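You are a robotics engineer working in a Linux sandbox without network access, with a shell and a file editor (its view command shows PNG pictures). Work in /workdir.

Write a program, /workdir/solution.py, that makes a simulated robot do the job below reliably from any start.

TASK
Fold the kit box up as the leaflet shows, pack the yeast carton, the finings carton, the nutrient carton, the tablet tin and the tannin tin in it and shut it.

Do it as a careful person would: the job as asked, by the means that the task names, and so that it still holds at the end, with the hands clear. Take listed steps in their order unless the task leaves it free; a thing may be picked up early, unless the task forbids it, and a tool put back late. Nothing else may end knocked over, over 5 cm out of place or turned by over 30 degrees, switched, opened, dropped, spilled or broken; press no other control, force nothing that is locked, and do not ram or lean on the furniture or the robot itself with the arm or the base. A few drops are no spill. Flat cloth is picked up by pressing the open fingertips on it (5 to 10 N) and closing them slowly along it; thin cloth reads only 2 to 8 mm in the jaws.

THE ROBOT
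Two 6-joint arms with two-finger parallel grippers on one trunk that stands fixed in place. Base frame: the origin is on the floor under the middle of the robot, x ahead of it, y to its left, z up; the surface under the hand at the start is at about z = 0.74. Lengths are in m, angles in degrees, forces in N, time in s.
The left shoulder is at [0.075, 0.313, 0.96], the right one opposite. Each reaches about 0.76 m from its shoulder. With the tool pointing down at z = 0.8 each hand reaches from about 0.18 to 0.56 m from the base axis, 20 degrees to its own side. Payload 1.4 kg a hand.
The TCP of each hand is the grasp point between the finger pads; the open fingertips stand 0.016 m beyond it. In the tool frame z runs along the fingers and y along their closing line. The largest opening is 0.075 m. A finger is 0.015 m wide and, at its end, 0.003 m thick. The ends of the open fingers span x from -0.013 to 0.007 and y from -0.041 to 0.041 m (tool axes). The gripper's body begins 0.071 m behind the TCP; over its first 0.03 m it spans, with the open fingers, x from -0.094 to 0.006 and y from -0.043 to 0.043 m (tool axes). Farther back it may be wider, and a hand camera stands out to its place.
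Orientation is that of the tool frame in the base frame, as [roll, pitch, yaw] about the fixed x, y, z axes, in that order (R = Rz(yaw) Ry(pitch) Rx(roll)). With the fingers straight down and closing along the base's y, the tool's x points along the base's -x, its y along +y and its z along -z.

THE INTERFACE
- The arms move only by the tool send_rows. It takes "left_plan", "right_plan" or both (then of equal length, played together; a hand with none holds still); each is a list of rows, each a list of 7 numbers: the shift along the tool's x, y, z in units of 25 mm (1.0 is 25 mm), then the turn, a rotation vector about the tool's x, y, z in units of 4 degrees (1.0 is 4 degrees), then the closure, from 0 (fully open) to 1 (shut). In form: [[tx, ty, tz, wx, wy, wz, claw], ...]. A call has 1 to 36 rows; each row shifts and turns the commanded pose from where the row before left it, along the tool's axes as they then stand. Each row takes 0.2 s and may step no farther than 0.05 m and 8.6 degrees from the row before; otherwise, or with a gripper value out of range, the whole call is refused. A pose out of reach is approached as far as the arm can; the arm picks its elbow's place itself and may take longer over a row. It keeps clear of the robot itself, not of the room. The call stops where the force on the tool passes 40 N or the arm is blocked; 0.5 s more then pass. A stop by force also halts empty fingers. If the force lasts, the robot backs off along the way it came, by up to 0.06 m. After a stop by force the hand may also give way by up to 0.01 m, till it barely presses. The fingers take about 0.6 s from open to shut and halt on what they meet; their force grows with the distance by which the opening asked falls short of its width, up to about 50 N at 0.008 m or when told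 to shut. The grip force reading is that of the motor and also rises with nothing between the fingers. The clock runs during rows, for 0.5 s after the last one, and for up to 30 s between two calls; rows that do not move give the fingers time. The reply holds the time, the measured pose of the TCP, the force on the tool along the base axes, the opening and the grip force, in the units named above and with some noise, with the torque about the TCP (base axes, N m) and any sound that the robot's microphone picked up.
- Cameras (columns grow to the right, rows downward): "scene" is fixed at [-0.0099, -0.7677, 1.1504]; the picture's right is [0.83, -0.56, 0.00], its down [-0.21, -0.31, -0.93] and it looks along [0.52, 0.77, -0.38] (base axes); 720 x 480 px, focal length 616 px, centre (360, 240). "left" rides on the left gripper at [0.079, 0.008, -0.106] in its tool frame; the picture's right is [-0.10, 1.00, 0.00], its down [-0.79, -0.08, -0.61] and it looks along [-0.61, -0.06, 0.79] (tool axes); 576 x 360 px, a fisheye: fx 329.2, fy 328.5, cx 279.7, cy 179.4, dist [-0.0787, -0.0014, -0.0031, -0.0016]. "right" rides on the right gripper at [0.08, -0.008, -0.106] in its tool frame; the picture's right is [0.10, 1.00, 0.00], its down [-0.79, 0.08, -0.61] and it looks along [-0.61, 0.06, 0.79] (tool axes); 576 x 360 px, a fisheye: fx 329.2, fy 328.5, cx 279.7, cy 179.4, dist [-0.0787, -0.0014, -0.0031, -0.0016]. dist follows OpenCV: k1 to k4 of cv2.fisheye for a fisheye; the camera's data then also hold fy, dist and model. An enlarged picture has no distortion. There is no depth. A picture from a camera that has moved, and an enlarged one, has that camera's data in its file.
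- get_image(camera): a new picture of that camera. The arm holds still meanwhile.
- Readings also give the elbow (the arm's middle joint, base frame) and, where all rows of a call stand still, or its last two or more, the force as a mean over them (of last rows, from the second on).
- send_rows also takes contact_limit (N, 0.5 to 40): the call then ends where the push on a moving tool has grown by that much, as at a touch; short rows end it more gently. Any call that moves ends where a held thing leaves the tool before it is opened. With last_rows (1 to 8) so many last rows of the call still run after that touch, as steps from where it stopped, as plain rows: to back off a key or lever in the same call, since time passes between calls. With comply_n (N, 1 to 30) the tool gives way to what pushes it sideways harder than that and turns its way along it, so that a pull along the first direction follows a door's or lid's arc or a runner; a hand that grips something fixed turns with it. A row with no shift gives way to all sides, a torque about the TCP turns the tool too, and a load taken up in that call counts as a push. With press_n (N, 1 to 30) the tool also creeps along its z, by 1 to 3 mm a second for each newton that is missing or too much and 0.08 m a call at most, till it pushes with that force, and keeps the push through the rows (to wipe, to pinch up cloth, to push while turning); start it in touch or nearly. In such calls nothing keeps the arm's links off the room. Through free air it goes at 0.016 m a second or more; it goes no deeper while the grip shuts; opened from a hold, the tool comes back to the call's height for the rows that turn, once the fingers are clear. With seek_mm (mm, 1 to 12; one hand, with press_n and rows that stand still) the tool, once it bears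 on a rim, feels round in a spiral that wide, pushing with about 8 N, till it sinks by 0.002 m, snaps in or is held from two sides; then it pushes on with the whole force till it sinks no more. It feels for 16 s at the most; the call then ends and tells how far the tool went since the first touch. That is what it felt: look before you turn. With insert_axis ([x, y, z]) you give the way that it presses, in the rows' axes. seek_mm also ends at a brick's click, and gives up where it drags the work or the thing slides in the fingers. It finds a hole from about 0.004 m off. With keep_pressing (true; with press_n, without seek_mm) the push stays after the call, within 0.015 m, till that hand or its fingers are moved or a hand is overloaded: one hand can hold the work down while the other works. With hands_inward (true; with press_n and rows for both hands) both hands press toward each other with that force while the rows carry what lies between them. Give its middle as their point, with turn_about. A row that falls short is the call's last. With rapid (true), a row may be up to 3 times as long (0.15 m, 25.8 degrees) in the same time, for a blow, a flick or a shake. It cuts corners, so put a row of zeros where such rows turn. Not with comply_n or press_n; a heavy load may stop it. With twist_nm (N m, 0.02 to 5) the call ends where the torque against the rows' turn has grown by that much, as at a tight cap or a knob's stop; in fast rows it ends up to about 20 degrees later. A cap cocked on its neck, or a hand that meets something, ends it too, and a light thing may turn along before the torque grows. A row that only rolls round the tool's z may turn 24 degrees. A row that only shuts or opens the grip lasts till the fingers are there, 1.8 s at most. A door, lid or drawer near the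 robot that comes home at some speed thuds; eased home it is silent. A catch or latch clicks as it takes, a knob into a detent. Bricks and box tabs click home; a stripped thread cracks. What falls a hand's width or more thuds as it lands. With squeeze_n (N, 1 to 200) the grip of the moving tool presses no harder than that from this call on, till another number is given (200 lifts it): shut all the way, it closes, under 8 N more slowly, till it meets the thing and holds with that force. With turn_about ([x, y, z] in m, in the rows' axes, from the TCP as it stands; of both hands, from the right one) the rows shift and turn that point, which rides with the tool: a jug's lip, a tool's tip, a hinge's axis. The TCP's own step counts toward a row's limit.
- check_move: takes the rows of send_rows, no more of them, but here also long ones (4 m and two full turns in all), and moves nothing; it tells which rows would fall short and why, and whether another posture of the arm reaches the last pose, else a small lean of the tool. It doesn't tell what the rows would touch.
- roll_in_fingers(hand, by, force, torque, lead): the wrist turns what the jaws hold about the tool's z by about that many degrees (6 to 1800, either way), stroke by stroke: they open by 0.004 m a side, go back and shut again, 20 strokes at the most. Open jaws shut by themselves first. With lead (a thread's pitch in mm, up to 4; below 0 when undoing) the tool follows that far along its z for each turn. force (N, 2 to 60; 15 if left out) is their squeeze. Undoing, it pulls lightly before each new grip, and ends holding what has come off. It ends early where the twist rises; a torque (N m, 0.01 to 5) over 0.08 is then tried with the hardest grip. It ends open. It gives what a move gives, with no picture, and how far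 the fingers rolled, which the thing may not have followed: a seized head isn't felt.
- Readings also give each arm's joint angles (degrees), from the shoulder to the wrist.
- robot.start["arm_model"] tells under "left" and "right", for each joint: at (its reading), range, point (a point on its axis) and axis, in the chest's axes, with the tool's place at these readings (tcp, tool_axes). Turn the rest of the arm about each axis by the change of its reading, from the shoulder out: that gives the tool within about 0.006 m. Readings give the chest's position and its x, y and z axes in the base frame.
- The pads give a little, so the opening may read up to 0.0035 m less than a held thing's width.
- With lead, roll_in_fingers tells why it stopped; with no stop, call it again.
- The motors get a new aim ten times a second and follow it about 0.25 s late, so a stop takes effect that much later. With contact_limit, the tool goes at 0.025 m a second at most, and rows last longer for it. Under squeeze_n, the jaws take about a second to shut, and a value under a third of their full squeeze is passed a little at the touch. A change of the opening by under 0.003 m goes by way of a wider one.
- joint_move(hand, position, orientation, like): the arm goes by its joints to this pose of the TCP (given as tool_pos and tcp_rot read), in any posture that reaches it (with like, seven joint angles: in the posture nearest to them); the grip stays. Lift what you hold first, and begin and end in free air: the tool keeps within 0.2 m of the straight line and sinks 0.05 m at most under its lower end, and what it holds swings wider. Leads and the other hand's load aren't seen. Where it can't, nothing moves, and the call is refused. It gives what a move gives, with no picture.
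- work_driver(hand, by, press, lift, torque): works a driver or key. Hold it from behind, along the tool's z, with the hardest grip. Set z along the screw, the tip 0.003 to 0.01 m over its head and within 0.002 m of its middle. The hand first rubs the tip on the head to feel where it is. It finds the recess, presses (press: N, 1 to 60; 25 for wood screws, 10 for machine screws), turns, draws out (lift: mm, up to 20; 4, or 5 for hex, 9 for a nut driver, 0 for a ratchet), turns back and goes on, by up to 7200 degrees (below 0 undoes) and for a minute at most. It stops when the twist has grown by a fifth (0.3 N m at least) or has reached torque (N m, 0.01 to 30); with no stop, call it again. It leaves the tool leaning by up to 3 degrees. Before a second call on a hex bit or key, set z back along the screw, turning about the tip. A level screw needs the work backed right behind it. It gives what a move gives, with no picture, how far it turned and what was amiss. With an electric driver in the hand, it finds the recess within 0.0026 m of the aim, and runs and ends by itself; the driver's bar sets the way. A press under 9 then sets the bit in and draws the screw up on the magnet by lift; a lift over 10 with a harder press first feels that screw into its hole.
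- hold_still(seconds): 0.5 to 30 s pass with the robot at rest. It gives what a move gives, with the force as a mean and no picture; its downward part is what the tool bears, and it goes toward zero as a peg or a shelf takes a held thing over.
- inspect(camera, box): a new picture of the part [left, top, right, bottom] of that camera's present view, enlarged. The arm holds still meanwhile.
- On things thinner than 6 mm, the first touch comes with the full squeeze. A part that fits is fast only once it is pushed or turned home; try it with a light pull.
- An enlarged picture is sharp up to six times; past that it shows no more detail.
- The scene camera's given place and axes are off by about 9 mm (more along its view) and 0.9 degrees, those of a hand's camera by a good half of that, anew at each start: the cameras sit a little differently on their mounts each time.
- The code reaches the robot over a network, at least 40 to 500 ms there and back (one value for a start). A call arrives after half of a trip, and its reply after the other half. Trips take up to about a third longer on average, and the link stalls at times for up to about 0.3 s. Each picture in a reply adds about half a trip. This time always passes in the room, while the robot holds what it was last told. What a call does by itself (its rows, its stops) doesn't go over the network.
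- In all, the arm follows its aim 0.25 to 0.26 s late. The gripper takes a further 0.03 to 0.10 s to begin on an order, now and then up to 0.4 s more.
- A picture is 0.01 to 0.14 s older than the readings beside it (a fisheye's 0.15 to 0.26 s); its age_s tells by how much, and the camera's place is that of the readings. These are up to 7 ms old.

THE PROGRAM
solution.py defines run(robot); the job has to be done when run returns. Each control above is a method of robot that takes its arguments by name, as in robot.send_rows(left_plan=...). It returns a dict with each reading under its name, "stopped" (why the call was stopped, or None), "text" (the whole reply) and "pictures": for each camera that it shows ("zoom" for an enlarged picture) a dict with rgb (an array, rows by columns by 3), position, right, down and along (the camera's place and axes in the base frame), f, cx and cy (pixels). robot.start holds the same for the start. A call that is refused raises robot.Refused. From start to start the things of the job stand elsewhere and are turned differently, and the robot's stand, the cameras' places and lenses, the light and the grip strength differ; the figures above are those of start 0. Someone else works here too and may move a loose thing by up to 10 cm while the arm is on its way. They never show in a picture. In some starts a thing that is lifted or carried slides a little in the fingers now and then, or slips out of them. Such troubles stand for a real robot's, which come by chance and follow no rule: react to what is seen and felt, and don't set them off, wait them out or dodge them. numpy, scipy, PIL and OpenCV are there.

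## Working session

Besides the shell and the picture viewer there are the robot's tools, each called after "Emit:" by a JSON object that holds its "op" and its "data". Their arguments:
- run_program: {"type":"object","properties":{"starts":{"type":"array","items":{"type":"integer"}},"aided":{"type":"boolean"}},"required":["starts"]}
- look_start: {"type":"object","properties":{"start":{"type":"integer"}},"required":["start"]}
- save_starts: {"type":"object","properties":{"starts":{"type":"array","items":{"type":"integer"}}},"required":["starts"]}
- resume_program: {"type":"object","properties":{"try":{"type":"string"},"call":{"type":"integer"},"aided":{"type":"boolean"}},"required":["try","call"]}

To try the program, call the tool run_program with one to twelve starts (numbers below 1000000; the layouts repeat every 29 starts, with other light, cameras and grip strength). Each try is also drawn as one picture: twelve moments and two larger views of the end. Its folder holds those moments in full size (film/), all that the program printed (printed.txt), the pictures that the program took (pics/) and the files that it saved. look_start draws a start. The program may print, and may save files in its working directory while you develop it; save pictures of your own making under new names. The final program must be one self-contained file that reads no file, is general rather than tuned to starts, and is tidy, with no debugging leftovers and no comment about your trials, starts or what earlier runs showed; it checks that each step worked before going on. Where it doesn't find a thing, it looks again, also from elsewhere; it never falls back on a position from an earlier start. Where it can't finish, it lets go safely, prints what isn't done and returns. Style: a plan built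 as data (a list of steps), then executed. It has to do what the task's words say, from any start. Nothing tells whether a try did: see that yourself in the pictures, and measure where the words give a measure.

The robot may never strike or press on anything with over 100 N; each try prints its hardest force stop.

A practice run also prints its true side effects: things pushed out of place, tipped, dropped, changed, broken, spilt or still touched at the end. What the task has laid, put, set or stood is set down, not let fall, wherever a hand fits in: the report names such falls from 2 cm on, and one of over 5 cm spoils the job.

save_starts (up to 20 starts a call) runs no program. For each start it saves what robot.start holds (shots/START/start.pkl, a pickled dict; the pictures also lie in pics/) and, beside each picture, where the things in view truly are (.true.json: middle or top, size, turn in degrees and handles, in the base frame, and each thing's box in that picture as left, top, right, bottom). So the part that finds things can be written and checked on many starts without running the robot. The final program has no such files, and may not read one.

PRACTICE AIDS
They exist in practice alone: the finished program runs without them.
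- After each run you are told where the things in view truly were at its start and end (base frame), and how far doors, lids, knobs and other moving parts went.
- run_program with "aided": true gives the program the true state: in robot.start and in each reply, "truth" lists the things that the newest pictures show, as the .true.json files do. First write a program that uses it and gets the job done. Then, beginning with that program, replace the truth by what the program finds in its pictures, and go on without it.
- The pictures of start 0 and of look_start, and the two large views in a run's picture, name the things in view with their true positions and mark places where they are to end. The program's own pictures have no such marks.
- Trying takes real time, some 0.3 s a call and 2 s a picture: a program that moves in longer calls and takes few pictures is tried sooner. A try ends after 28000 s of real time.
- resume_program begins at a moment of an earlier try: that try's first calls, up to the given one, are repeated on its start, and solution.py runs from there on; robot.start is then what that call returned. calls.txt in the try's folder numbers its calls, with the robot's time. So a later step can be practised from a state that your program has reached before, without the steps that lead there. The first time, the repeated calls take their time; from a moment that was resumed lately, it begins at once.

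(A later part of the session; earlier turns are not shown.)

```bash
cd /workdir/dev; cat pack.py plan.py dbg.py exp30.py
```

```text
# ---------------------------------------------------------------- packing
def grip_way(frame, opening, lean, cant, camera_side):
    """Open fingers round a thing that stands on this frame, closing along the frame's y."""
    slant = turn([0, 1, 0], lean) @ turn([1, 0, 0], cant)
    tool = hand(slant @ [0.003 * camera_side, 0, -0.008], slant @ -UP, slant @ [camera_side, 0, 0])
    return Way(frame @ pose(position=(0.004 - hand_points(tool, opening)[:, 2].min()) * UP) @ tool, opening)


class Transfer:
    """A way to take a thing, which stays where it is when the box is moved, and the ways to set it down in the box."""

    def __init__(self, taking, ease, settings, box):
        self.taking, self.ease, self.settings, self.slabs = taking, ease, settings, panel_slabs(box)

    def rate(self, room, motions=np.eye(4)[None]):
        points, back = room.postures(self.taking.arm, self.taking.ways)[1], np.linalg.inv(motions)
        points = np.einsum('mij,wpj->mwpi', back[:, :3, :3], points) + back[:, None, None, :3, 3]
        clear = np.min([(slab.distance(points) - GIRTH).min((1, 2)) for slab in self.slabs], 0)
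        setting = np.max([setting.rate(room, motions) for setting in self.settings], 0)
        return np.minimum(self.ease, np.minimum(10 * (clear - 0.012), setting) - self.taking.cost)


class Later:
    """Stands for work that may wait for another move of the box."""

    @staticmethod
    def rate(_, motions):
        return np.full(len(motions), 0.04)


class Packer:
    """Moves the goods from wherever they lie to their places in the box."""
    OVER = 0.085      # how high a thing is carried

    def __init__(self, job):
        self.job, self.box, self.room, self.mover = job, job.box, job.room, job.mover
        self.tray = job.room.things['tray']
        self.goods, self.packed = {}, set()

    def look(self, arm, target, distance):
        """Look down on a spot and note the goods that lie there."""
        picture, camera = self.job.view(arm, target, (distance, distance + 0.04),
                                        lambda cameras: -12 * np.linalg.norm((cameras[:, :3, 3] - target)[:, :2], axis=1))
        found = {name: find_good(name, picture, camera, arm.card, self.box.table + CARD) for name in GOODS}
        found = {name: good for name, good in found.items() if good and good.misfit < 0.004}
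        self.goods.update(found)
        return found

    def nearer_arm(self, point):
        return self.job.left if point[1] > -0.05 else self.job.right

    def find(self, name):
        """Look where the thing was last seen, then on the tray, in the box and all over the table."""
        spots = [self.goods[name].frame[:3, 3]] if name in self.goods else []
        spots += [self.tray.frame[:3, 3], self.box.frame()[:3, 3]]
        spots += sorted((np.array([x, y, self.box.table]) for x in (0.3, 0.5) for y in (-0.35, -0.1, 0.15, 0.38)),
                        key=lambda spot: np.linalg.norm(spot - spots[0]))
        self.goods.pop(name, None)
        for spot in spots:
            arm = self.nearer_arm(spot)
            self.job.park(self.job.other(arm))
            if name in self.look(arm, spot, 0.27):
                return self.goods[name]
        return None

    def is_packed(self, good):
        return (np.abs(apply(inv(self.box.frame()) @ good.frame, good.corners())[:, :2]) < (0.09, 0.066)).all()

    def setting_options(self, name, arm, width, lean, camera_side):
        ways = [grip_way(self.box.frame() @ pose(turn(UP, yaw), [*GOODS[name][2], CARD]), width + 0.012, lean, 0, camera_side) for yaw in (0, 180)]
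        return [Option(arm, [lifted(way, self.OVER), way], self.box) for way in ways]

    def taking_options(self, good):
        others = [other.slab() for name, other in self.goods.items() if name != good.name and name not in self.packed]
        options = []
        for yaw in range(0, 180, 30 if good.round else 90):
            width = good.size[0 if yaw == 90 else 1]
            for arm, lean, cant, side in itertools.product(self.job.arms, (0, 15, -15, 30, -30), (0, 12, -12), (1, -1)) if width < 0.058 else ():
                way = grip_way(good.frame @ pose(turn(UP, yaw)), min(width + 0.022, FULL_OPENING), lean, cant, side)
                cost = abs(lean) / 1000 + abs(cant) / 250 + 4 * (width - good.size[:2].min()) + 0.015 * self.job.tried[good.name, arm.side, lean, side]
                option = Option(arm, [lifted(way, 0.06), way], self.box, PANELS, cost, width=width, lean=lean, side=side)
                option.keep_off(others)
                options.append(option)
        return options

    def transfers(self, good, most=14):
        """The best ways to take a thing, at most two for each way that the hand then holds it."""
        self.room.things.pop('tray')
        rated = sorted(((option.rate(self.room)[0], option) for option in self.taking_options(good)), key=lambda pair: -pair[0])
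        self.room.things['tray'] = self.tray
        transfers, counts = [], Counter()
        for ease, taking in rated:
            hold = taking.arm, taking.how['width'], taking.how['lean'], taking.how['side']
            counts[hold] += 1
            if counts[hold] <= 2 and len(transfers) < most:
                transfers.append(Transfer(taking, ease, self.setting_options(good.name, *hold), self.box))
        return transfers

    def carry(self, good):
        """Take a thing, if it still lies where it was seen, and set it down in the box."""
        job, mover = self.job, self.mover
        transfer = job.best(self.transfers(good, 40))
        taking, setting = transfer.taking, job.best(transfer.settings)
        arm, width, way = taking.arm, taking.how['width'], taking.ways[1]
        job.robot.say(good.name, arm.side, transfer.rate(self.room), taking.how, good.misfit * 1000)
        job.tried[good.name, arm.side, taking.how['lean'], taking.how['side']] += 1
        job.park(job.other(arm))
        job.travel(arm, Way(lifted(way, 0.06).tool, FULL_OPENING))
        again = find_good(good.name, job.robot.get_image(camera=arm.side)['pictures'][arm.side], arm.camera(), arm.card, self.box.table + CARD)
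        if again is None or again.misfit > 0.004:
            return
        self.goods[good.name], shift = again, (again.frame - good.frame)[:3, 3]
        job.robot.say('  shift', shift * 1000, again.misfit * 1000)
        if np.linalg.norm(shift) > 0.025 or not good.round and abs(again.frame[:3, 0] @ good.frame[:3, 1]) > 0.3:
            return
        way = Way(pose(position=shift) @ way.tool, way.opening)
        mover.line(arm, lifted(way, 0.028), 0.012, free=True)
        mover.trim(arm, 0.002)
        mover.line(arm, way, 0.008)
        job.squeeze(arm, Way(way.tool, 0.0), 25)
        if abs(arm.opening - width) > 0.007:
            mover.follow(arm, [way], rest=4)
            mover.line(arm, lifted(way, 0.06), free=True)
            return
        mover.line(arm, Way(lifted(way, self.OVER).tool, 0.0), 0.012)
        above, way = (Way(way.tool, 0.0) for way in setting.ways)
        job.travel(arm, above, 0.035)
        if arm.opening < width - 0.007:
            return
        mover.line(arm, lifted(way, 0.03), 0.012)
        mover.trim(arm, 0.002)
        mover.follow(arm, between(mover.here(arm), way, 0.006) + [Way(way.tool, 0.0, -2.5 * UP)], rest=2)
        rests = Way(arm.tool(), 0.0)
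        mover.follow(arm, [rests] + [Way(rests.tool, setting.ways[1].opening)], rest=5)
        mover.line(arm, setting.ways[0], 0.012, free=True)
        self.goods[good.name] = Good(good.name, self.box.frame() @ pose(position=[*GOODS[good.name][2], CARD]), good.size, 0.0)

    def pack(self, name):
        for attempt in range(8):
            good = self.find(name)
            if good is None or self.is_packed(good):
                self.packed.add(name)
                return good is not None
            self.packed.discard(name)
            if attempt:
                self.job.locate(self.nearer_arm(self.box.frame()[:3, 3]))
            if self.job.best(self.transfers(good, 40)).rate(self.room)[0] < 0.03:
                self.job.arrange([self.transfers(good, 24)] + [self.transfers(other, 8) + [Later] for other in self.goods.values()
                                                               if other is not good and other.name not in self.packed])
            self.carry(good)
        return False

    def check(self):
        """Look into the box once more, and fetch what is not there."""
        spot = self.box.frame()[:3, 3]
        self.job.park(self.job.other(self.nearer_arm(spot)))
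        seen = self.look(self.nearer_arm(spot), spot, 0.27)
        return all(name in seen and self.is_packed(seen[name]) or self.pack(name) for name in GOODS)


# ---------------------------------------------------------------- the job
TABLE = 0.74
LOOKOUTS = ((0.33, -0.2), (0.3, -0.36), (0.33, -0.04), (0.42, -0.28), (0.42, -0.1))


def find_blank(job):
    """Look down on the table from one place after another, till the flat blank is recognised."""
    arm, views = job.right, [(picture, read_camera(picture)) for picture in job.robot.start['pictures'].values()]
    job.park(job.left)
    for x, y in LOOKOUTS:
        tool = hand([x, y, TABLE + 0.26], [-0.35, 0, -1], [-1, 0, 0])
        job.mover.swing(arm, arm.solve(tool, seed_for(arm, tool))[0], FULL_OPENING)
        views.append((job.robot.get_image(camera=arm.side)['pictures'][arm.side], arm.camera()))
        matches = []
        for place in blank_candidates(views, TABLE):
            seen = match_flat(views[-1][0], inv(job.box.frame(place)) @ views[-1][1], 0.036)[1]
            matches.append((0 if seen is None else seen[3].sum(), tuple(place)))
        job.robot.say('blank', [(round(w), np.round(p, 2)) for w, p in matches])
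        if max(matches)[0] > 30:
            job.box.place = np.array(max(matches)[1])
            return True
    return False


def survey_table(job):
    """Calibrate both arms on the flat blank, and map what stands round it."""
    survey, views = Survey(job.mover, job.box), []
    for arm in job.arms:
        job.park(job.other(arm))
        for q in survey.poses(arm, 12):
            job.mover.swing(arm, q, FULL_OPENING)
            survey.look(arm)
        if survey.review(arm) < 5:
            return False
        job.robot.say('scatter', np.array(survey.scatter(arm)) * 1000)
        own = [(picture, arm.camera(state)) for state, picture in survey.pictures[arm]]
        arm.card, views = np.median(card_colour(own, job.box), 0), views + own
    scan_room(job.room, views, job.box)
    job.park(job.left)
    return True


def make_plan(job):
    """The steps: what is done, the function that does it and tells whether it worked, and its arguments."""
    packer = Packer(job)
    return [('fold both side walls up', job.fold_sides, 66),
            *[('turn an ear in', job.turn_ear, ear, 62) for ear in ('front ear+', 'front ear-', 'back ear-', 'back ear+')],
            ('lift the inner wall off the table', job.fold_flap, 'top', 13),
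            ("crease the front wall's top", job.crease_top, 56),
            ('roll the front wall over and lock its tabs', job.roll_front),
            *[('press a back ear home', job.turn_ear, ear, 82) for ear in ('back ear-', 'back ear+')],
            *[("fold a lid's wing in", job.fold_flap, wing, 88) for wing in ('wing+', 'wing-')],
            ('fold the tuck flap in', job.fold_flap, 'flap', 50),
            ('raise the back wall and the lid', job.raise_back),
            *[('pack the ' + name, packer.pack, name) for name in GOODS],
            ('see that all is in the box', packer.check),
            ('shut the lid', job.shut_lid)]


import numpy as np, pickle, time, base64, zlib, sys
np.set_printoptions(precision=1,suppress=True,linewidth=200)
SHORT={'left side':'side-','right side':'side+','left front ear':'front ear-','right front ear':'front ear+','left back ear':'back ear-','right back ear':'back ear+','front wall':'front','wall top':'top','inner wall':'inner','back wall':'back','lid':'lid','lid flap':'flap','left lid wing':'wing-','right lid wing':'wing+'}
class Log:
    def __init__(self, robot):
        self.r=robot; self.start=robot.start; self.Refused=robot.Refused; self.items=[]; self.note={}; self.extra={}; self.mover=None; self.box=None; self.shown={}; self.job=None; self.locates=[]; self.npics=0; self.t0=time.time()
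        self.items.append(('start',{},self.strip(robot.start),{})); self.truth=robot.start.get('truth',[]); self.n=0; self.last=robot.start
    def strip(self,r):
        o={k:v for k,v in r.items() if k!='pictures'}
        o['pictures']={c:{k:v for k,v in p.items() if k!='rgb'} for c,p in r.get('pictures',{}).items()}
        return o
    def __getattr__(self,n):
        f=getattr(self.r,n)
        def g(**kw):
            r=f(**kw); self.n+=1; self.npics+=len(r.get('pictures',{}))
            note=dict(self.note)
            if self.mover: note['arms']={s:dict(aim=a.aim.copy(),goal=a.goal.copy(),lean=a.lean.copy(),errors=a.errors.copy(),state=a.state(),camera=a.camera(),tool=a.tool(),opening=a.opening) for s,a in self.mover.arms.items()}
            if self.box: note['box']=(self.box.place.copy(),self.box.table,dict(self.box.angles))
            self.items.append((n,kw,self.strip(r),note))
            if 'truth' in r: self.truth=list({t['name']:t for t in self.truth+r['truth']}.values())
            if n=='send_rows': self.last=r
            self.trace(n,kw,r)
            if r.get('stopped') and 'left the tool' not in r['stopped']: print('  STOP',self.n,r['stopped'].split(';')[0].replace('(the readings are from after the stop)','').replace('stopped in ',''))
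            return r
        return g
    def trace(self,n,kw,r):
        f=sys._getframe(2); names=[]
        while f and len(names)<2:
            if f.f_code.co_name not in ('send','follow','line','g','<lambda>','<listcomp>','swing'): names.append(f.f_code.co_name)
            f=f.f_back
        t=f"{self.n} {names[0][:9]}"
        if n not in ('send_rows',): t+=' '+n
        if self.mover and self.box and self.truth and 'gauge' in self.extra:
            b=self.truebox(); T=self.extra['gauge']@pose(rot([0,0,b[2]]),[b[0],b[1],self.box.table])
            for s,a in self.mover.arms.items():
                if s+'_plan' in kw:
                    a.take(r); tl=inv(T)@a.tool(); p=apply(tl,[0,0,TIP])*1000; g=apply(inv(T)@self.mover.here(a).tool,[0,0,TIP])*1000; F=a.force@T[:3,:3]
                    t+=f" {s[0].upper()}({p[0]:.0f},{p[1]:.0f},{p[2]:.0f}) m({p[0]-g[0]:.0f},{p[1]-g[1]:.0f},{p[2]-g[2]:.0f}) z({np.degrees(np.arcsin(tl[0,2])):.0f},{np.degrees(np.arcsin(tl[1,2])):.0f}) F({F[0]:.0f},{F[1]:.0f},{F[2]:.0f}) o{a.opening*1000:.1f} g{r[s+'_finger_force']:.0f}"
        if self.truth:
            now=self.true(); old=self.shown
            for k in list(now)+[k for k in old if k not in now]:
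                v=now.get(k,0); o=old.get(k,0)
                if (k=='box' and (o==0 or np.abs(np.array(v)-o).max()>1.1)) or (k!='box' and abs(v-o)>1.4):
                    t+=' '+k.replace('front ear','fe').replace('back ear','be')+'='+(f'{v:.0f}' if k!='box' else ','.join(f'{c:.0f}' for c in v)); old[k]=v
            self.shown=old
        for l in r.get('text','').split('\n'):
            if any(w in l for w in ('sound','hear','click','thud')): t+=' ['+l[:60]+']'
        if r.get('stopped'): t+=' STOP '+r['stopped'][11:50]
        open('trace.txt','a').write(t+'\n')
    def say(self,*a):
        t=' '.join(f'{x:.2f}' if isinstance(x,float) else np.array2string(x,precision=2) if isinstance(x,np.ndarray) else str(x) for x in a).replace("'",''); open('trace.txt','a').write('# '+t+'\n')
    def true(self):
        o={}
        for t in self.truth:
            if t['name']=='kit box': o['box']=(*[round(c*1000) for c in t['centre']],t['yaw'],t['tilt'])
            elif t['name'][8:] in SHORT and abs(t['now'])>0.25: o[SHORT[t['name'][8:]]]=round(t['now'],1)
        return o
    def save(self):
        pickle.dump(self.items,open('log.pkl','wb')); pickle.dump(self.locates,open('locates.pkl','wb'))
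    def checkpoint(self,name,quiet=False,**extra):
        self.extra.update(extra)
        d=dict(arms={s:{k:v for k,v in a.__dict__.items() if k!='chain'} for s,a in self.mover.arms.items()},box=dict(self.box.__dict__),n=self.n,truth=self.truth,extra={**getattr(self,'extra',{}),**extra},start={k:v for k,v in self.items[0][2].items()})
        if self.job and self.job.room.table: r=self.job.room; d['room']=dict(table=r.table,edge=r.edge,things={k:(v.frame,v.low,v.high) for k,v in r.things.items()})
        pickle.dump(d,open(f'ck_{name}.pkl','wb'))
        if not quiet: print('CHECKPOINT',name,'call',self.n)
    def restore(self):
        d=pickle.loads(zlib.decompress(base64.b64decode(STATE))); self.items[0]=('start',{},d['start'],{})
        self.start=d['start']; mv=Mover(self); self.mover=mv; self.n=d['n']
        for s,a in mv.arms.items(): a.__dict__.update(d['arms'][s])
        self.box=Box(0,0,0,0); self.box.__dict__.update(d['box']); self.extra=d['extra']; box=self.box
        self.truth=list({t['name']:t for t in d['start'].get('truth',[])+d.get('truth',[])+self.truth}.values())
        self.roomstate=d.get('room')
        return mv,self.box
    def zoom(self,centre,half=0.09):
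        p=self.items[0][2]['pictures']['scene']; c=apply(inv(read_camera(p)),centre); u,v=project(p,c); h=p['f']*half/c[2]
        return self.inspect(camera='scene',box=[int(max(0,u-1.5*h)),int(max(0,v-h)),int(min(720,u+1.5*h)),int(min(480,v+h))])
    def usetruth(self):
        for t in self.truth:
            if t['name'][8:] in SHORT: self.box.angles[SHORT[t['name'][8:]]]=t['now']
    def rep(self,tag,side='right'):
        a=self.mover.arms[side]; t=apply(inv(self.box.frame())@a.tool(),[0,0,TIP]); g=apply(inv(self.box.frame())@self.mover.here(a).tool,[0,0,TIP])
        print(self.n,tag,'tip',t*1000,'miss',(t-g)*1000,'F',a.force@self.box.frame()[:3,:3],'o',round(a.opening*1000,1),self.last.get(side+'_finger_force'),str(self.true()).replace("'",''),[l for l in self.last.get('text','').split('\n') if 'sound' in l or 'hear' in l or 'click' in l] or '')
    def ang(self,name):
        return [t['now'] for t in self.truth if SHORT.get(t['name'][8:])==name][0] if any(SHORT.get(t['name'][8:])==name for t in self.truth) else 0.0
    def truebox(self):
        t=[t for t in self.truth if t['name']=='kit box'][0]; return np.array([*t['centre'][:2],np.radians(t['yaw'])])
    def sync(self):
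        """box pose and angles from the truth, in the calibrated frame"""
        t=self.truebox(); T=pose(rot([0,0,t[2]]),[t[0],t[1],self.box.table])
        if 'gauge' not in self.extra: self.extra['gauge']=self.box.frame()@inv(T)
        T=self.extra['gauge']@T; self.box.place=np.array([T[0,3],T[1,3],np.arctan2(T[1,0],T[0,0])]); self.usetruth()
        return self.box.frame()

class Aided(Job):
    """the tracker, watched by the truth (if there is any)"""
    def sight(self, arm, hinges, earlier):
        s=Job.sight(self,arm,hinges,earlier); r=self.robot
        self.rec['views'].append(dict(n=r.n,pic=r.npics,side=arm.side,camera=s.camera,lens=arm.lens,card=arm.card,blockers=self.cloud(self.other(arm))[0],opening=arm.opening)); return s
    def locate(self, arm, expected={}):
        r=self.robot; box=self.box; rec=self.rec=dict(before=(box.place.copy(),dict(box.angles)),expected=dict(expected),fixed=set(box.fixed),table=box.table,views=[],caller=sys._getframe(1).f_code.co_name)
        if r.r.__class__.__name__=='Mock': box.angles.update(expected); self.sight(arm,list(expected),[]); return
        Job.locate(self,arm,expected); mine=rec['fit']=(box.place.copy(),dict(box.angles))
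        if r.truth:
            r.sync(); rec['true']=(box.place.copy(),dict(box.angles),r.true()['box'][-1]); dp=mine[0]-box.place; dp[2]=(dp[2]+np.pi)%(2*np.pi)-np.pi
            da={h:mine[1][h]-box.angles[h] for h in HINGES}; da['top']+=da.pop('inner'); da={h:round(v) for h,v in da.items() if abs(v)>4 and h not in box.fixed}
            gross=np.hypot(*dp[:2])>.012 or abs(dp[2])>.08 or any(abs(v)>20 for v in da.values())
            r.say('GROSS' if gross else 'err',np.round(dp*[1000,1000,57.3]).astype(int),da or '')
            if gross: print('GROSS',r.n,rec['caller'],np.round(dp*[1000,1000,57.3]),da)
            else: box.place=mine[0].copy(); box.angles.update(mine[1])
        else: r.say('box',np.round(box.place*[1000,1000,57.3]).astype(int),{h:round(v) for h,v in box.angles.items() if abs(v)>3})
        r.locates.append(rec); r.checkpoint(str(r.n),quiet=True)
    def true_room(self, edge=None):
        from scipy.ndimage import distance_transform_edt
        T={t['name']:t for t in self.robot.truth}; G=self.robot.extra['gauge']; P=np.dstack([GRID,np.full(GRID.shape[:2],.74)])
        free=GRID[...,0]>edge; self.room.edge=edge; self.room.table=self.box.table
        goods=[t for n,t in T.items() if 'carton' in n or ' tin' in n]; yaw=np.radians(goods[0]['yaw']); R=rot([0,0,yaw]); C=np.array([t['centre'] for t in goods])@R; c=(C.min(0)+C.max(0))/2@R.T
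        self.room.things['tray']=Slab(G@pose(R,[c[0],c[1],.74]),[-.1,-.115,0],[.1,.115,.028])
        if 'kit box leaflet' in T:
            l=T['kit box leaflet']; F=G@pose(rot([0,0,np.radians(l['yaw']+90)]),[*l['centre'][:2],.74])
            self.room.things['leaflet foot']=Slab(F,[-.1,-.23,0],[.1,.23,.01]); self.room.things['leaflet']=Slab(F@pose(turn([0,1,0],35),[-.095,0,0]),[0,-.23,0],[.01,.23,.32])
        for s in self.room.things.values(): free&=s.distance(P)>0.001
        self.room.free=distance_transform_edt(free)*CELL
def run(robot):
    import traceback
    robot=Log(robot); mock=robot.r.__class__.__name__=='Mock'; out=[]
    try:
        if FROM is None:
            mv=Mover(robot); box=Box(.4,-.2,0,TABLE); robot.mover,robot.box=mv,box; job=robot.job=JOB(robot,mv,box)
            ok=find_blank(job); print('blank',ok,robot.n,box.place[:2]*1000,round(np.degrees(box.place[2])),robot.true().get('box'))
            if not ok or not survey_table(job): print('NO SURVEY'); return
            if robot.truth: robot.sync()
            r=job.room; print('room',robot.n,'edge',round(r.edge,3),[(np.round(r.things[n].frame[:2,3],2),round(np.degrees(rotvec(r.things[n].frame[:3,:3])[2]))) for n in ('tray','leaflet foot')])
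            robot.checkpoint('cal',quiet=True)
        else:
            mv,box=robot.restore(); job=robot.job=JOB(robot,mv,box)
            if robot.roomstate: d=robot.roomstate; job.room.table,job.room.edge=d['table'],d['edge']; job.room.things={k:Slab(*v) for k,v in d['things'].items()}; job.room.map()
            else: job.true_room(.19)
            if robot.truth and JOB is Aided: robot.sync()
        for k,(what,do,*args) in list(enumerate(make_plan(job)))[FROM or 0:UNTIL]:
            robot.say('STEP',k,what,*args); ok=do(*args); out.append(f'{k}:{robot.n}'); robot.say(robot.true())
            if not ok and not mock: print('FAILED',k,what,args,robot.true()); break
            robot.checkpoint(f's{k}',quiet=True)
        for arm in job.arms: job.park(arm)
    except Exception: print(traceback.format_exc()[-900:])
    finally:
        print(*out); print('real',round(time.time()-robot.t0),'cpu',round(time.process_time()),'clock',robot.last.get('clock')); robot.save()
```

```bash
cd /workdir/dev; cat track.py
```

```text
# ---------------------------------------------------------------- following the box as it is folded
def make_marks():
    """Points along the cut edges, the creases and the line printed round the lid: as make_edges, and whether they are print."""
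    corners = np.array([(-0.0865, 0.141), (-0.0865, 0.273), (0.0865, 0.273), (0.0865, 0.141)])
    printed = [('lid', [*(a + (b - a) * share), CARD / 2], [*unit(b - a), 0], np.cross(UP, [*unit(b - a), 0]), 0.0, True)
               for a, b in zip(corners, np.roll(corners, -1, 0)) for share in np.linspace(0.07, 0.93, 12)]
    columns = [np.concatenate([edges, lines]) for edges, lines in zip(make_edges(0.011), zip(*printed))]
    return np.array([list(PANELS).index(name) for name in columns[0]]), *columns[1:4], columns[5], columns[4] == 0


def make_bounds(outline):
    hull = cv2.convexHull(np.float32(outline))[:, 0].astype(float)
    sides = np.roll(hull, -1, 0) - hull
    normals = sides[:, ::-1] * [1, -1] / np.linalg.norm(sides, axis=1)[:, None]
    normals *= np.sign(((hull - hull.mean(0)) * normals).sum(1))[:, None]
    return normals, (hull * normals).sum(1)


def make_hinge_terms():
    """Each hinge's motion, as the three terms of a + b cos + c sin."""
    turns = np.array([[about(*crease(name), angle) for angle in (0, 90, 180)] for name in HINGES])
    middle = (turns[:, 0] + turns[:, 2]) / 2
    return middle, turns[:, 0] - middle, turns[:, 1] - middle


def make_carried():
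    """Which marks each hinge carries."""
    carried = np.eye(len(PANELS), dtype=bool)
    for panel in range(len(PANELS) - 1, 0, -1):
        carried[PARENTS[panel]] |= carried[panel]
    return carried[1:, MARK_PANEL]


def make_filters():
    """For each direction of an edge: filters for a step in brightness, a dark line and a step in redness."""
    y, x = np.mgrid[-12:13, -12:13]
    filters = []
    for angle in np.arange(DIRECTIONS) * np.pi / DIRECTIONS:
        along, across = x * np.cos(angle) + y * np.sin(angle), y * np.cos(angle) - x * np.sin(angle)
        sharp, broad, faint = (np.exp(-0.5 * ((across / a) ** 2 + (along / b) ** 2)) for a, b in ((1.1, 4), (1.6, 4), (2.0, 6)))
        line = broad * (across ** 2 - (broad * across ** 2).sum() / broad.sum())
        filters.append([np.float32(2 * kernel / np.abs(kernel).sum() / plain)
                        for kernel, plain in ((sharp * across, 0.1), (line, 0.07), (faint * across, 0.025))])
    return filters


DIRECTIONS = 12
CHAINS = (('front', 'top'), ('back', 'lid'))
PARENTS = np.array([0] + [list(PANELS).index(PANELS[name][0]) for name in HINGES])
MARK_PANEL, MARK_MIDDLE, MARK_ALONG, MARK_OUT, MARK_LINE, MARK_PRINT = make_marks()
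BOUNDS = {name: make_bounds(panel[3]) for name, panel in PANELS.items()}
HINGE_POINTS, HINGE_AXES = (np.array(part) for part in zip(*map(crease, HINGES)))
HINGE_TERMS, CARRIED, FILTERS = make_hinge_terms(), make_carried(), make_filters()


def place_gap(move):
    """The length of a change (x, y, yaw) of the box's place, as its edges feel it."""
    return np.linalg.norm(move * (1, 1, 0.15), axis=-1)


class Shapes:
    """A batch of guesses at the fold angles, with the marks as they then stand (box frame)."""

    def __init__(self, angles):
        self.angles = np.atleast_2d(angles)
        radians = np.radians(self.angles)[..., None, None]
        turns = HINGE_TERMS[0] + HINGE_TERMS[1] * np.cos(radians) + HINGE_TERMS[2] * np.sin(radians)
        self.frames = np.tile(np.eye(4), (len(self.angles), len(PANELS), 1, 1))
        for panel in range(1, len(PANELS)):
            self.frames[:, panel] = self.frames[:, PARENTS[panel]] @ turns[:, panel - 1]
        frames = self.frames[:, MARK_PANEL, :3]
        self.along, self.out = (np.einsum('npij,pj->npi', frames[..., :3], vectors) for vectors in (MARK_ALONG, MARK_OUT))
        self.middle = np.einsum('npij,pj->npi', frames[..., :3], MARK_MIDDLE) + frames[..., 3]
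        self.normal, self.fold = frames[..., 2], self.angles[:, MARK_PANEL - 1] * (MARK_LINE & ~MARK_PRINT)

    def shown(self, frame, eyes):
        """How much each mark counts from these eyes (base frame): nothing behind a panel or the robot, less on a panel seen edge-on."""
        eyes, (edge, width, height) = np.reshape(eyes, (-1, 1, 3)), BOARD[1]
        lines = apply(frame, self.middle) - eyes
        hidden = (edge - eyes[..., 0]) * lines[..., 2] < (height + 0.01 - eyes[..., 2]) * lines[..., 0]
        hidden &= (eyes[..., 0] < edge) & (np.abs(eyes[..., 1]) < width + 0.05)
        lines = -lines @ frame[:3, :3]
        length = np.linalg.norm(lines, axis=-1)
        for panel, name in enumerate(PANELS):
            own = self.frames[:, panel, :3]
            if name == 'top' or own[:, 2, 2].min() > 0.999 and own[:, 2, 3].max() < 0.003:
                continue
            point, line = (self.middle - own[:, None, :, 3]) @ own[..., :3], lines @ own[..., :3]
            share = (CARD / 2 - point[..., 2]) / (line[..., 2] + 1e-12)
            normals, reach = BOUNDS[name]
            crossing = (point[..., :2] + share[..., None] * line[..., :2]) @ normals.T - reach
            hidden |= (share * length > 0.005) & (share < 1) & (crossing < 0.001).all(-1)
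        facing = (lines * self.normal).sum(-1) / length
        return ~(hidden | MARK_PRINT & (facing > -0.2)) * np.clip(np.abs(facing) / 0.2, 0.7, 1)

    def bold(self, eye):
        """Which marks should show plainly from this eye (box frame): bent creases, steep panels and open cut faces."""
        lines = eye - self.middle
        open_face = (lines * self.out).sum(-1) > 0.25 * np.linalg.norm(lines, axis=-1)
        slit = (self.middle[..., 2] < 0.005) & (np.abs(MARK_MIDDLE[:, 0]) < 0.106) & (np.abs(MARK_MIDDLE[:, 1]) < 0.14)
        return np.where(MARK_LINE, self.fold > 35, open_face & ~slit | (self.normal[..., 2] < 0.7))

    def swings(self):
        """How each mark of the first guess moves, for each degree of each hinge."""
        frames = self.frames[0, 1:, :3]
        axes, points = (np.einsum('hij,hj->hi', frames[..., :3], vectors) for vectors in (HINGE_AXES, HINGE_POINTS))
        return np.radians(np.cross(axes, self.middle[0, :, None] - points - frames[..., 3])) * CARRIED.T[..., None]


def view_worth(box, hinges, lens, cameras, blockers):
    """How well cameras (base frame) would show the box's place and these hinges' angles, past the points of another arm."""
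    shape, use = Shapes([box.angles[name] for name in HINGES]), slice(None, None, 2)
    seen, cameras = shape.shown(box.frame(), cameras[:, :3, 3])[:, use] > 0, inv(box.frame()) @ cameras
    eyes = cameras[:, None, :3, 3]
    lines = shape.middle[0, use] - eyes
    distance = np.linalg.norm(lines, axis=-1)
    seen &= in_view(project(lens, lines @ cameras[:, :3, :3]))
    blockers = apply(inv(box.frame()), blockers) - eyes
    onward = lines @ blockers.transpose(0, 2, 1) / distance[..., None]
    seen &= ~(((blockers ** 2).sum(-1)[:, None] - onward ** 2 < (GIRTH + 0.015) ** 2) & (onward > 0) & (onward < distance[..., None])).any(-1)
    across = np.cross(shape.along[0, use], lines)
    across *= (seen / distance / np.linalg.norm(across, axis=-1))[..., None]
    worth = 2 * seen.mean(1) + 0.25 * np.log((across[..., :2] ** 2).sum(1) + 1).sum(1)
    for name in hinges:
        moves = np.degrees(shape.swings()[use, HINGES.index(name)])
        worth += 0.8 / len(hinges) * np.log(((across * moves).sum(-1) ** 2).sum(1) + 0.002)
    return worth


class Sighting:
    """A hand camera's picture, as maps of how plainly an edge of each direction shows; own and other are points on the two arms."""

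    def __init__(self, picture, camera, own, other):
        self.lens, self.camera = picture, camera
        logs = np.log(picture['rgb'].astype(np.float32) + 6)
        light, redness = logs.mean(2), logs[..., 0] + 0.45 * logs[..., 2] - 1.45 * logs[..., 1]
        self.step, self.line, self.rim = (np.array([cv2.filter2D(image, -1, kernels[k]) for kernels in FILTERS])
                                          for k, image in enumerate((light, light, redness)))
        robot, other = np.zeros(light.shape, np.uint8), apply(inv(camera), other)
        for finger in (own[:len(HAND)][HAND_OPENS[:, 1] * side > 0] for side in (1, -1)):
            cv2.fillConvexPoly(robot, cv2.convexHull(np.int32(project(picture, apply(inv(camera), finger)))), 1)
        for pixel, point, girth in zip(project(picture, other), other, GIRTH):
            if np.abs(pixel).max() < 2000:
                cv2.circle(robot, tuple(map(int, pixel)), int(picture['f'] * max(girth, 0.016) / np.linalg.norm(point)), 1, -1)
        self.free = cv2.dilate(robot, np.ones((15, 15), np.uint8)) == 0
        self.free[:4] = self.free[300:] = self.free[:, :4] = self.free[:, -4:] = False
        plain = np.maximum(np.abs(self.step), self.line)
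        layers = np.concatenate([plain, np.maximum(plain, self.rim), np.maximum(plain, -self.rim)])
        self.fine, self.coarse = (np.array([self.spread(layer, size, blur) for layer in layers]) for size, blur in ((3, 0.8), (5, 1.3)))

    def spread(self, layer, size, blur):
        """A layer at half size, widened to forgive small misses, less what the clutter round each spot would give."""
        def widened(image, width):
            return cv2.dilate(image, np.ones((width, width), np.uint8))
        layer, free = widened(layer, 2)[1::2, 1::2] ** 2, self.free[::2, ::2]
        layer = free * layer / (layer + 1)
        layer = cv2.GaussianBlur((widened(layer, size) + widened(layer, size - 2)) / 2, (0, 0), blur)
        return free * (layer - 0.8 * cv2.blur(layer, (21, 21)) - 0.05)

    def cells(self, pixels):
        u, v = np.moveaxis(np.clip(pixels, 0, np.subtract(self.free.shape[::-1], 1)).astype(int), -1, 0)
        return v, u

    def marks(self, back, middle, along, out):
        """For marks, carried by back into the camera's frame: their cells, their direction, on which side the card lies, and their size."""
        middle, along = apply(back, middle), along @ back[:3, :3].T
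        pixels = project(self.lens, middle)
        tangent = project(self.lens, middle + 0.001 * along) - pixels
        direction = np.rint(np.arctan2(tangent[..., 1], tangent[..., 0]) * DIRECTIONS / np.pi).astype(int) % (2 * DIRECTIONS)
        side = ((np.cross(along, out @ back[:3, :3].T) * middle).sum(-1) > 0) == (direction < DIRECTIONS)
        return self.cells(pixels), direction % DIRECTIONS, side, np.minimum(np.hypot(tangent[..., 0], tangent[..., 1]), 1.0)

    def scores(self, maps, back, middle, along, out, cut):
        """How much the picture speaks for each mark, and how much that counts."""
        (v, u), direction, side, size = self.marks(back, middle, along, out)
        return maps[direction + DIRECTIONS * cut * (1 + side), v // 2, u // 2], size * self.free[v, u]

    def measure(self, frame, camera, shape, reach):
        """Where the edges show: which marks, the ways across them, how far off they lie and how plainly they show."""
        back = inv(camera) @ frame
        cells, direction, side, size = self.marks(back, shape.middle[0], shape.along[0], shape.out[0])
        use = np.flatnonzero(self.free[cells] & (shape.shown(frame, camera[:3, 3])[0] > 0) & (size > 0.35))
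        middle, out, normal, lines = shape.middle[0, use], shape.out[0, use], shape.normal[0, use], MARK_LINE[use]
        sight = middle - inv(back)[:3, 3]
        across = np.cross(shape.along[0, use], sight)
        across *= (np.where((across * out).sum(1) < 0, -1, 1) / np.linalg.norm(across, axis=1))[:, None]
        corner = normal - np.tan(np.radians(np.minimum(shape.fold[0, use], 100)) / 2)[:, None] * out
        rim = CARD / 2 * np.where(lines, -np.sign((sight * normal).sum(1)) * (across * corner).sum(1), np.abs((across * normal).sum(1)))
        offsets = np.arange(-reach - STEP, reach + 1.5 * STEP, STEP)

        def profile(layers, shift):
            points = middle[:, None] + (offsets + shift[:, None])[..., None] * across[:, None]
            return layers[(direction[use, None], *self.cells(project(self.lens, apply(back, points))))]
        answer = (np.abs(profile(self.step, rim)) + np.maximum(0, profile(self.line, rim * lines))
                  + np.maximum(0, profile(self.rim, rim) * (np.where(side[use], -1, 1) * ~lines)[:, None]))
        offset, weight = peaks(offsets, gaussian_filter1d(np.sqrt(answer + 0.01), 1.0, mode='nearest') / 1.6, reach, 0.4)
        return use, across, offset, weight ** 2


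class Fit:
    """A guess at the box's place and angles, improved against some sightings; worked names the hinges that may have gone far."""

    def __init__(self, box, sightings, worked, move=0.0):
        self.box, self.sightings, self.cameras = box, sightings, [sighting.camera for sighting in sightings]
        self.place, self.angles = box.place + move, np.array([box.angles[name] for name in HINGES], float)
        self.worked = [name for name in HINGES if name in worked and name not in box.fixed]
        self.expected, self.loose = self.angles.copy(), np.isin(HINGES, self.worked)
        self.steady = ~CARRIED[self.loose].any(0)
        self.agreement, self.doubt, self.leads = 0.0, None, {}

    def moves(self, reach, turned, step):
        """Likely changes of the place, by all marks and by those that the work has not moved."""
        shape, grid = Shapes(self.angles), np.arange(-reach, reach + 1e-6, step)
        shifts = np.array([(x, y, 0) for x in grid for y in grid if np.hypot(x, y) < 1.1 * reach])
        yaws = np.radians(np.arange(-turned, turned + 0.1, 3))
        scores = np.zeros((2, len(yaws), len(shifts)))
        for sighting in self.sightings:
            shown = shape.shown(self.box.frame(), sighting.camera[:3, 3])[0]
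            use = np.flatnonzero(shown)[::2]
            for k, yaw in enumerate(yaws):
                frame = self.box.frame(self.place + (0, 0, yaw))
                each, size = sighting.scores(sighting.coarse, inv(sighting.camera) @ frame, shape.middle[0, use] + (shifts @ frame[:3, :3])[:, None],
                                             shape.along[0, use], shape.out[0, use], ~MARK_LINE[use])
                scores[:, k] += each * size @ shown[use], each * size @ (shown * self.steady)[use]
        moves, found = (shifts + yaws[:, None, None] * UP).reshape(-1, 3), []
        for score in scores.reshape(2, -1) - 25 * place_gap(moves):
            top = score.max()
            for _ in range(3):
                move = moves[score.argmax()]
                if score.max() >= top - 0.2 * abs(top) and all(place_gap(move - other) > 0.009 for other in found):
                    found.append(move)
                score[place_gap(moves - move) < 0.014] = -np.inf
        return found

    def worth(self, angles):
        """How well each of these sets of angles explains the pictures, less a toll for what is unexpected."""
        shapes, frame = Shapes(angles), self.box.frame(self.place)
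        total = -np.abs(shapes.angles - self.expected) @ np.where(self.loose, 0.04, 0.12) - 50 * place_gap(self.place - self.box.place)
        for sighting, camera in zip(self.sightings, self.cameras):
            back = inv(camera) @ frame
            each, size = sighting.scores(sighting.fine, back, shapes.middle, shapes.along, shapes.out, ~MARK_LINE)
            odds = np.where(shapes.bold(inv(back)[:3, 3]), np.clip(2.2 * (each - 0.17), -0.45, 0.6), np.clip(2.8 * (each - 0.04), -0.3, 0.4))
            total += (odds * size * shapes.shown(frame, camera[:3, 3])).sum(1)
        return total

    def scan(self, name, against=None):
        """Try one hinge through its range, turning another back by as much; returns the best angle's lead over its rivals."""
        k = HINGES.index(name)
        values = np.r_[self.angles[k], np.arange(0, 190, 3) - self.box.angles['inner'] if name == 'top' else np.arange(-3, 136, 3)]
        angles = np.tile(self.angles, (len(values), 1))
        angles[:, k] = values
        if against:
            other = HINGES.index(against)
            angles[:, other] -= values - self.angles[k]
            angles = angles[angles[:, other] >= min(-6, self.angles[other])]
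        worth = self.worth(angles)
        self.angles = angles[np.argmax(worth)]
        return worth.max() - worth[np.abs(angles[:, k] - self.angles[k]) > 10].max(initial=0)

    def refine(self, reaches, marks):
        """Least squares on the edges found near these marks; each camera may be a little off."""
        count, start = 3 + len(HINGES), np.r_[self.place, self.angles]
        moved = self.loose | (np.abs(self.angles - self.expected) > 4)
        spread = np.select([np.isin(HINGES, list(self.box.fixed)), moved, self.expected < 3], [0.1, 15, 0.7], 4)
        spread = np.r_[0.02, 0.02, 0.15, spread, np.tile(np.repeat([0.0015, 0.005], 3), len(self.sightings))]
        for reach in reaches:
            shape, frame, parts, nudges = Shapes(self.angles), self.box.frame(self.place), [], []
            for k, (sighting, camera) in enumerate(zip(self.sightings, self.cameras)):
                use, across, offset, weight = sighting.measure(frame, camera, shape, reach)
                middle, outward, rows = apply(frame, shape.middle[0, use]), across @ frame[:3, :3].T, np.zeros((len(use), len(spread)))
                rows[:, :count] = np.c_[outward[:, :2], np.cross(middle - frame[:3, 3], outward)[:, 2], (shape.swings()[use] * across[:, None]).sum(-1)]
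                rows[:, count + 6 * k:count + 6 * k + 6] = -np.c_[outward, np.cross(middle - camera[:3, 3], outward)]
                parts.append((rows * spread, offset, weight * marks[use]))
                nudges += [(camera - sighting.camera)[:3, 3], rotvec(camera[:3, :3] @ sighting.camera[:3, :3].T)]
            rows, offsets, weights = (np.concatenate(part) for part in zip(*parts))
            off, change = np.hstack([np.r_[self.place, self.angles] - start, *nudges]) / spread, np.zeros(len(spread))
            for _ in range(4):
                trust = weights / (1 + ((offsets - rows @ change) / (0.35 * reach)) ** 2) / 0.0018 ** 2
                normal = rows.T @ (trust[:, None] * rows) + np.eye(len(spread))
                change = np.linalg.solve(normal, rows.T @ (trust * offsets) - off)
            self.agreement = ((np.abs(offsets - rows @ change) < 0.0015) & (weights > 0)).sum() / max(len(weights), 200)
            self.doubt, change = np.sqrt(np.diag(np.linalg.inv(normal))) * spread, change * spread
            self.place, self.angles = self.place + change[:3], self.angles + change[3:count]
            self.cameras = [nudged(camera, nudge) for camera, nudge in zip(self.cameras, change[count:].reshape(-1, 6))]

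    def settle(self):
        """Find the worked hinges' angles at this place; returns the fit's worth."""
        self.refine((0.006, 0.004), self.steady)
        for name in self.worked:
            self.scan(name)
        for name, child in CHAINS:
            for step in ((name, child), (child,), (name,)) if name in self.worked and child in self.worked else ():
                self.scan(*step)
        self.refine((0.004, 0.003), MARK_PANEL >= 0)
        return self.worth(self.angles)[0]

    def review(self):
        """Try every hinge that stands or was worked, as the hands may have met more than they meant to."""
        names = [name for name in HINGES if name in self.worked or self.box.angles[name] > 8 and name not in self.box.fixed]
        for _ in range(2):
            before = self.angles
            self.leads = {name: self.scan(name) for name in names}
            for pair in CHAINS:
                if set(pair) <= set(names) and set(pair) & set(self.worked):
                    self.scan(*pair)
            if np.abs(self.angles - before).max() < 4:
                self.angles = before
                break
            self.refine((0.004, 0.003), MARK_PANEL >= 0)

    def doubtful(self):
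        """The hinges that should be looked at again."""
        changed = np.abs(self.angles - self.expected) > 8
        return [name for k, name in enumerate(HINGES) if name in self.leads and (self.loose[k] or changed[k])
                and (self.leads[name] < (2.5 if self.loose[k] else 8) or self.doubt[3 + k] > 3)]


def fit_box(box, sightings, worked):
    """The best fit to the sightings, and whether its place is sure; the box is sought farther off if it is not near its last place."""
    fits = []
    for search in ((0.045, 12, 0.005), (0.126, 39, 0.006)):
        fits += [(fit.settle(), fit) for fit in (Fit(box, sightings, worked, move) for move in Fit(box, sightings, worked).moves(*search))]
        worth, best = max(fits, key=lambda pair: pair[0])
        if best.agreement > 0.36:
            break
    rival = max([other for other, fit in fits if place_gap(fit.place - best.place) > 0.006], default=0)
    best.review()
    return best, best.agreement > 0.39 and rival < 0.88 * worth and best.doubt[:2].max() < 0.002
```

```bash
cd /workdir/dev; cat mock.py; cat model.py; cat tr.sh; cat st.py
```

```text
"""dry run of ../solution.py against a kinematic mock: mock.py runs/xxx call"""
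import sys,pickle,os,runpy,copy,numpy as np
from scipy.spatial.transform import Rotation as R
items=pickle.load(open(f'/workdir/{sys.argv[1]}/log.pkl','rb'))
idx=int(sys.argv[2]) if len(sys.argv)>2 else len(items)-1
st={}
first=int(open(f'/workdir/{sys.argv[1]}/trace.txt').read().replace('#','\n#').split('\n')[0].split()[0] if 0 else [l for l in open(f'/workdir/{sys.argv[1]}/trace.txt') if l[0]!='#'][0].split()[0]) if os.path.exists(f'/workdir/{sys.argv[1]}/trace.txt') else 1
idx-=first-1
for it in items[:idx+1]: st.update({k:v for k,v in it[2].items() if k!='pictures'})
pics=copy.deepcopy(items[0][2]['pictures'])
for c,p in pics.items(): p['rgb']=np.full((480,720,3) if c=='scene' else (360,576,3),100,np.uint8)
class Mock:
    class Refused(Exception): pass
    start={**st,'pictures':pics}; n=0
    def send_rows(s,left_plan=None,right_plan=None,**kw):
        for side,plan in (('left',left_plan),('right',right_plan)):
            if not plan: continue
            assert len(plan)<=36
            p=np.array(st[side+'_tool_pos'],float); r=R.from_euler('xyz',st[side+'_tcp_rot'],degrees=True)
            for row in plan:
                assert np.linalg.norm(row[:3])<=2 and np.linalg.norm(row[3:6])*4<=8.6,row
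                p=p+r.apply(np.array(row[:3])*.025); r=r*R.from_rotvec(np.array(row[3:6])*4,degrees=True)
            st[side+'_tool_pos']=list(p); st[side+'_tcp_rot']=list(r.as_euler('xyz',degrees=True)); st[side+'_opening']=.075*(1-plan[-1][6])
        s.n+=1
        return {**st,'stopped':None,'text':'','pictures':{}}
    def get_image(s,camera): return {**st,'stopped':None,'text':'','pictures':{camera:pics[camera]}}
    def inspect(s,camera,box): return {**st,'stopped':None,'text':'','pictures':{'zoom':pics[camera]}}
    def hold_still(s,**k): return {**st,'stopped':None,'text':'','pictures':{}}
    joint_move=hold_still
os.makedirs('/tmp/mock',exist_ok=True); os.chdir('/tmp/mock'); os.system('rm -f trace.txt')
m=Mock(); runpy.run_path('/workdir/solution.py')['run'](m); print('mock calls',m.n)


# ---------------------------------------------------------------- the box blank
# Box frame: origin under the middle of the floor panel, x across to a side wall,
# y from the front wall to the lid, z up.  Lengths in m, fold angles in degrees.
CARD = 0.003
SIDE_X, END_Y, EAR_Y, WALL = 0.1015, 0.0815, 0.0785, 0.049
TOP_Y, INNER_Y, INNER_END = -0.1305, -0.137, -0.1848
LID_Y, FLAP_Y, FLAP_END, WING_X = 0.1305, 0.2835, 0.3235, 0.097
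SIDE_END, WING_END = 0.150, 0.137


def mirrored(half):
    return half + [(-x, y) for x, y in half[::-1]]


def make_panels():
    """name: (parent, a point of the crease, direction away from the crease, outline)."""
    panels = {
        'floor': (None, None, None, mirrored([(SIDE_X, END_Y), (SIDE_X, -END_Y)])),
        'front': ('floor', (0, -END_Y), (0, -1), mirrored([(0.103, -END_Y), (0.103, TOP_Y)])),
        'top': ('front', (0, TOP_Y), (0, -1), mirrored([(0.099, TOP_Y), (0.099, INNER_Y)])),
        'inner': ('top', (0, INNER_Y), (0, -1), mirrored([
            (0.099, INNER_Y), (0.096, INNER_END), (0.073, INNER_END), (0.071, -0.1875),
            (0.040, -0.1875), (0.038, INNER_END)])),
        'back': ('floor', (0, END_Y), (0, 1), mirrored([(SIDE_X, LID_Y), (SIDE_X, END_Y)])),
        'lid': ('back', (0, LID_Y), (0, 1), mirrored([(WING_X, FLAP_Y), (WING_X, LID_Y)])),
        'flap': ('lid', (0, FLAP_Y), (0, 1), mirrored([(0.0795, FLAP_END), (0.0905, FLAP_Y)])),
    }
    for s, tag in ((1, '+'), (-1, '-')):
        def own(points):
            return [(s * x, y) for x, y in points][::s]
        panels['side' + tag] = ('floor', (s * SIDE_X, 0), (s, 0), own([
            (SIDE_X, EAR_Y), (SIDE_END, EAR_Y), (SIDE_END, -EAR_Y), (SIDE_X, -EAR_Y)]))
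        panels['front ear' + tag] = ('side' + tag, (s * 0.126, -EAR_Y), (0, -1), own([
            (0.1045, -EAR_Y), (0.148, -EAR_Y), (0.148, -0.119), (0.138, -0.1385), (0.1045, -0.1385)]))
        panels['back ear' + tag] = ('side' + tag, (s * 0.126, EAR_Y), (0, 1), own([
            (0.1045, 0.134), (0.138, 0.134), (0.148, 0.115), (0.148, EAR_Y), (0.1045, EAR_Y)]))
        panels['wing' + tag] = ('lid', (s * WING_X, 0.2), (s, 0), own([
            (WING_X, 0.2765), (WING_END, 0.2612), (WING_END, 0.183), (0.1275, 0.165),
            (0.1165, 0.1485), (0.104, 0.1375), (WING_X, 0.1365)]))
    return panels


PANELS = make_panels()
HINGES = [name for name in PANELS if name != 'floor']


def crease(name):
    """A point and the axis of a panel's crease, on the flat blank."""
    _, point, outward, _ = PANELS[name]
    return np.array([*point, CARD / 2]), np.cross([*outward, 0.0], UP)


def panel_frames(angles):
    """Where each panel of the flat blank has gone, in the box frame."""
    frames = {'floor': np.eye(4)}
    for name in HINGES:
        frames[name] = frames[PANELS[name][0]] @ about(*crease(name), angles[name])
    return frames


class Box:
    """What is known of the box: its place on the table and its fold angles."""

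    def __init__(self, x, y, yaw, table):
        self.place = np.array([x, y, yaw], float)
        self.table = table
        self.angles = dict.fromkeys(HINGES, 0.0)
        self.fixed = {'inner'}      # hinges that are locked, or too close to the next one to be told from it

    def frame(self, place=None):
        x, y, yaw = self.place if place is None else place
        return pose(rot([0, 0, yaw]), [x, y, self.table])

    def set_frame(self, frame):
        self.place = np.array([frame[0, 3], frame[1, 3], np.arctan2(frame[1, 0], frame[0, 0])])

    def panel(self, name, **angles):
        return self.frame() @ panel_frames({**self.angles, **angles})[name]
#!/bin/bash
# tr.sh run from to : compact trace
d=$(ls -d /workdir/runs/$1* | head -1)
awk -v a=${2:-0} -v b=${3:-99999} '{ if ($1!="#") n=$1+0; if (n>=a && n<=b && ($0 ~ /STOP|=|\[/ || ($2!="travel" && $2!="trim" && $2!="locate"))) print }' $d/trace.txt | sed 's/ stroke//; s/-0\([,)]\)/0\1/g; s/,74[0-9],/,/' | cut -c1-${4:-150}
import sys,re,glob
for d in sorted(glob.glob(f'/workdir/runs/{sys.argv[1]}*'),key=lambda d:int(d.split('start')[-1])):
    print('==',d.split('/')[-1]); n=0; cnt={}; step=None
    lo,hi=(int(sys.argv[2]),int(sys.argv[3])) if len(sys.argv)>3 else (0,99)
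    for l in open(d+'/trace.txt'):
        if l[0]!='#':
            n=int(l.split()[0]); 
            if 'get_image' in l: cnt['pic']=cnt.get('pic',0)+1
            if 'STOP' in l: cnt['STOP']=cnt.get('STOP',0)+1
            if 'slide' in l or ' drag' in l: cnt['mv']=cnt.get('mv',0)+1
        elif l.startswith('# STEP'): step=int(l.split()[2]); cnt={}; n0=n
        elif l.startswith('# {box') and lo<=step<=hi:
            b=re.search(r'\((.*?)\)',l).group(1).split(', '); a=dict((k.strip(),float(v)) for k,v in re.findall(r', ([a-z +-]+): ([-\d.]+)',l))
            g=lambda *k:'/'.join(f'{a.get(x,0):.0f}' for x in k)
            print(f"{step:2d} {n0}-{n} ({b[0]},{b[1]},{b[3][:-2]}) S{g('side+','side-')} FE{g('front ear+','front ear-')} BE{g('back ear+','back ear-')} F{g('front','top','inner')}"+(f" W{g('wing+','wing-','flap')} B{g('back','lid')}" if step>9 else ''),' '.join(f'{k}{v}' for k,v in cnt.items()))
```

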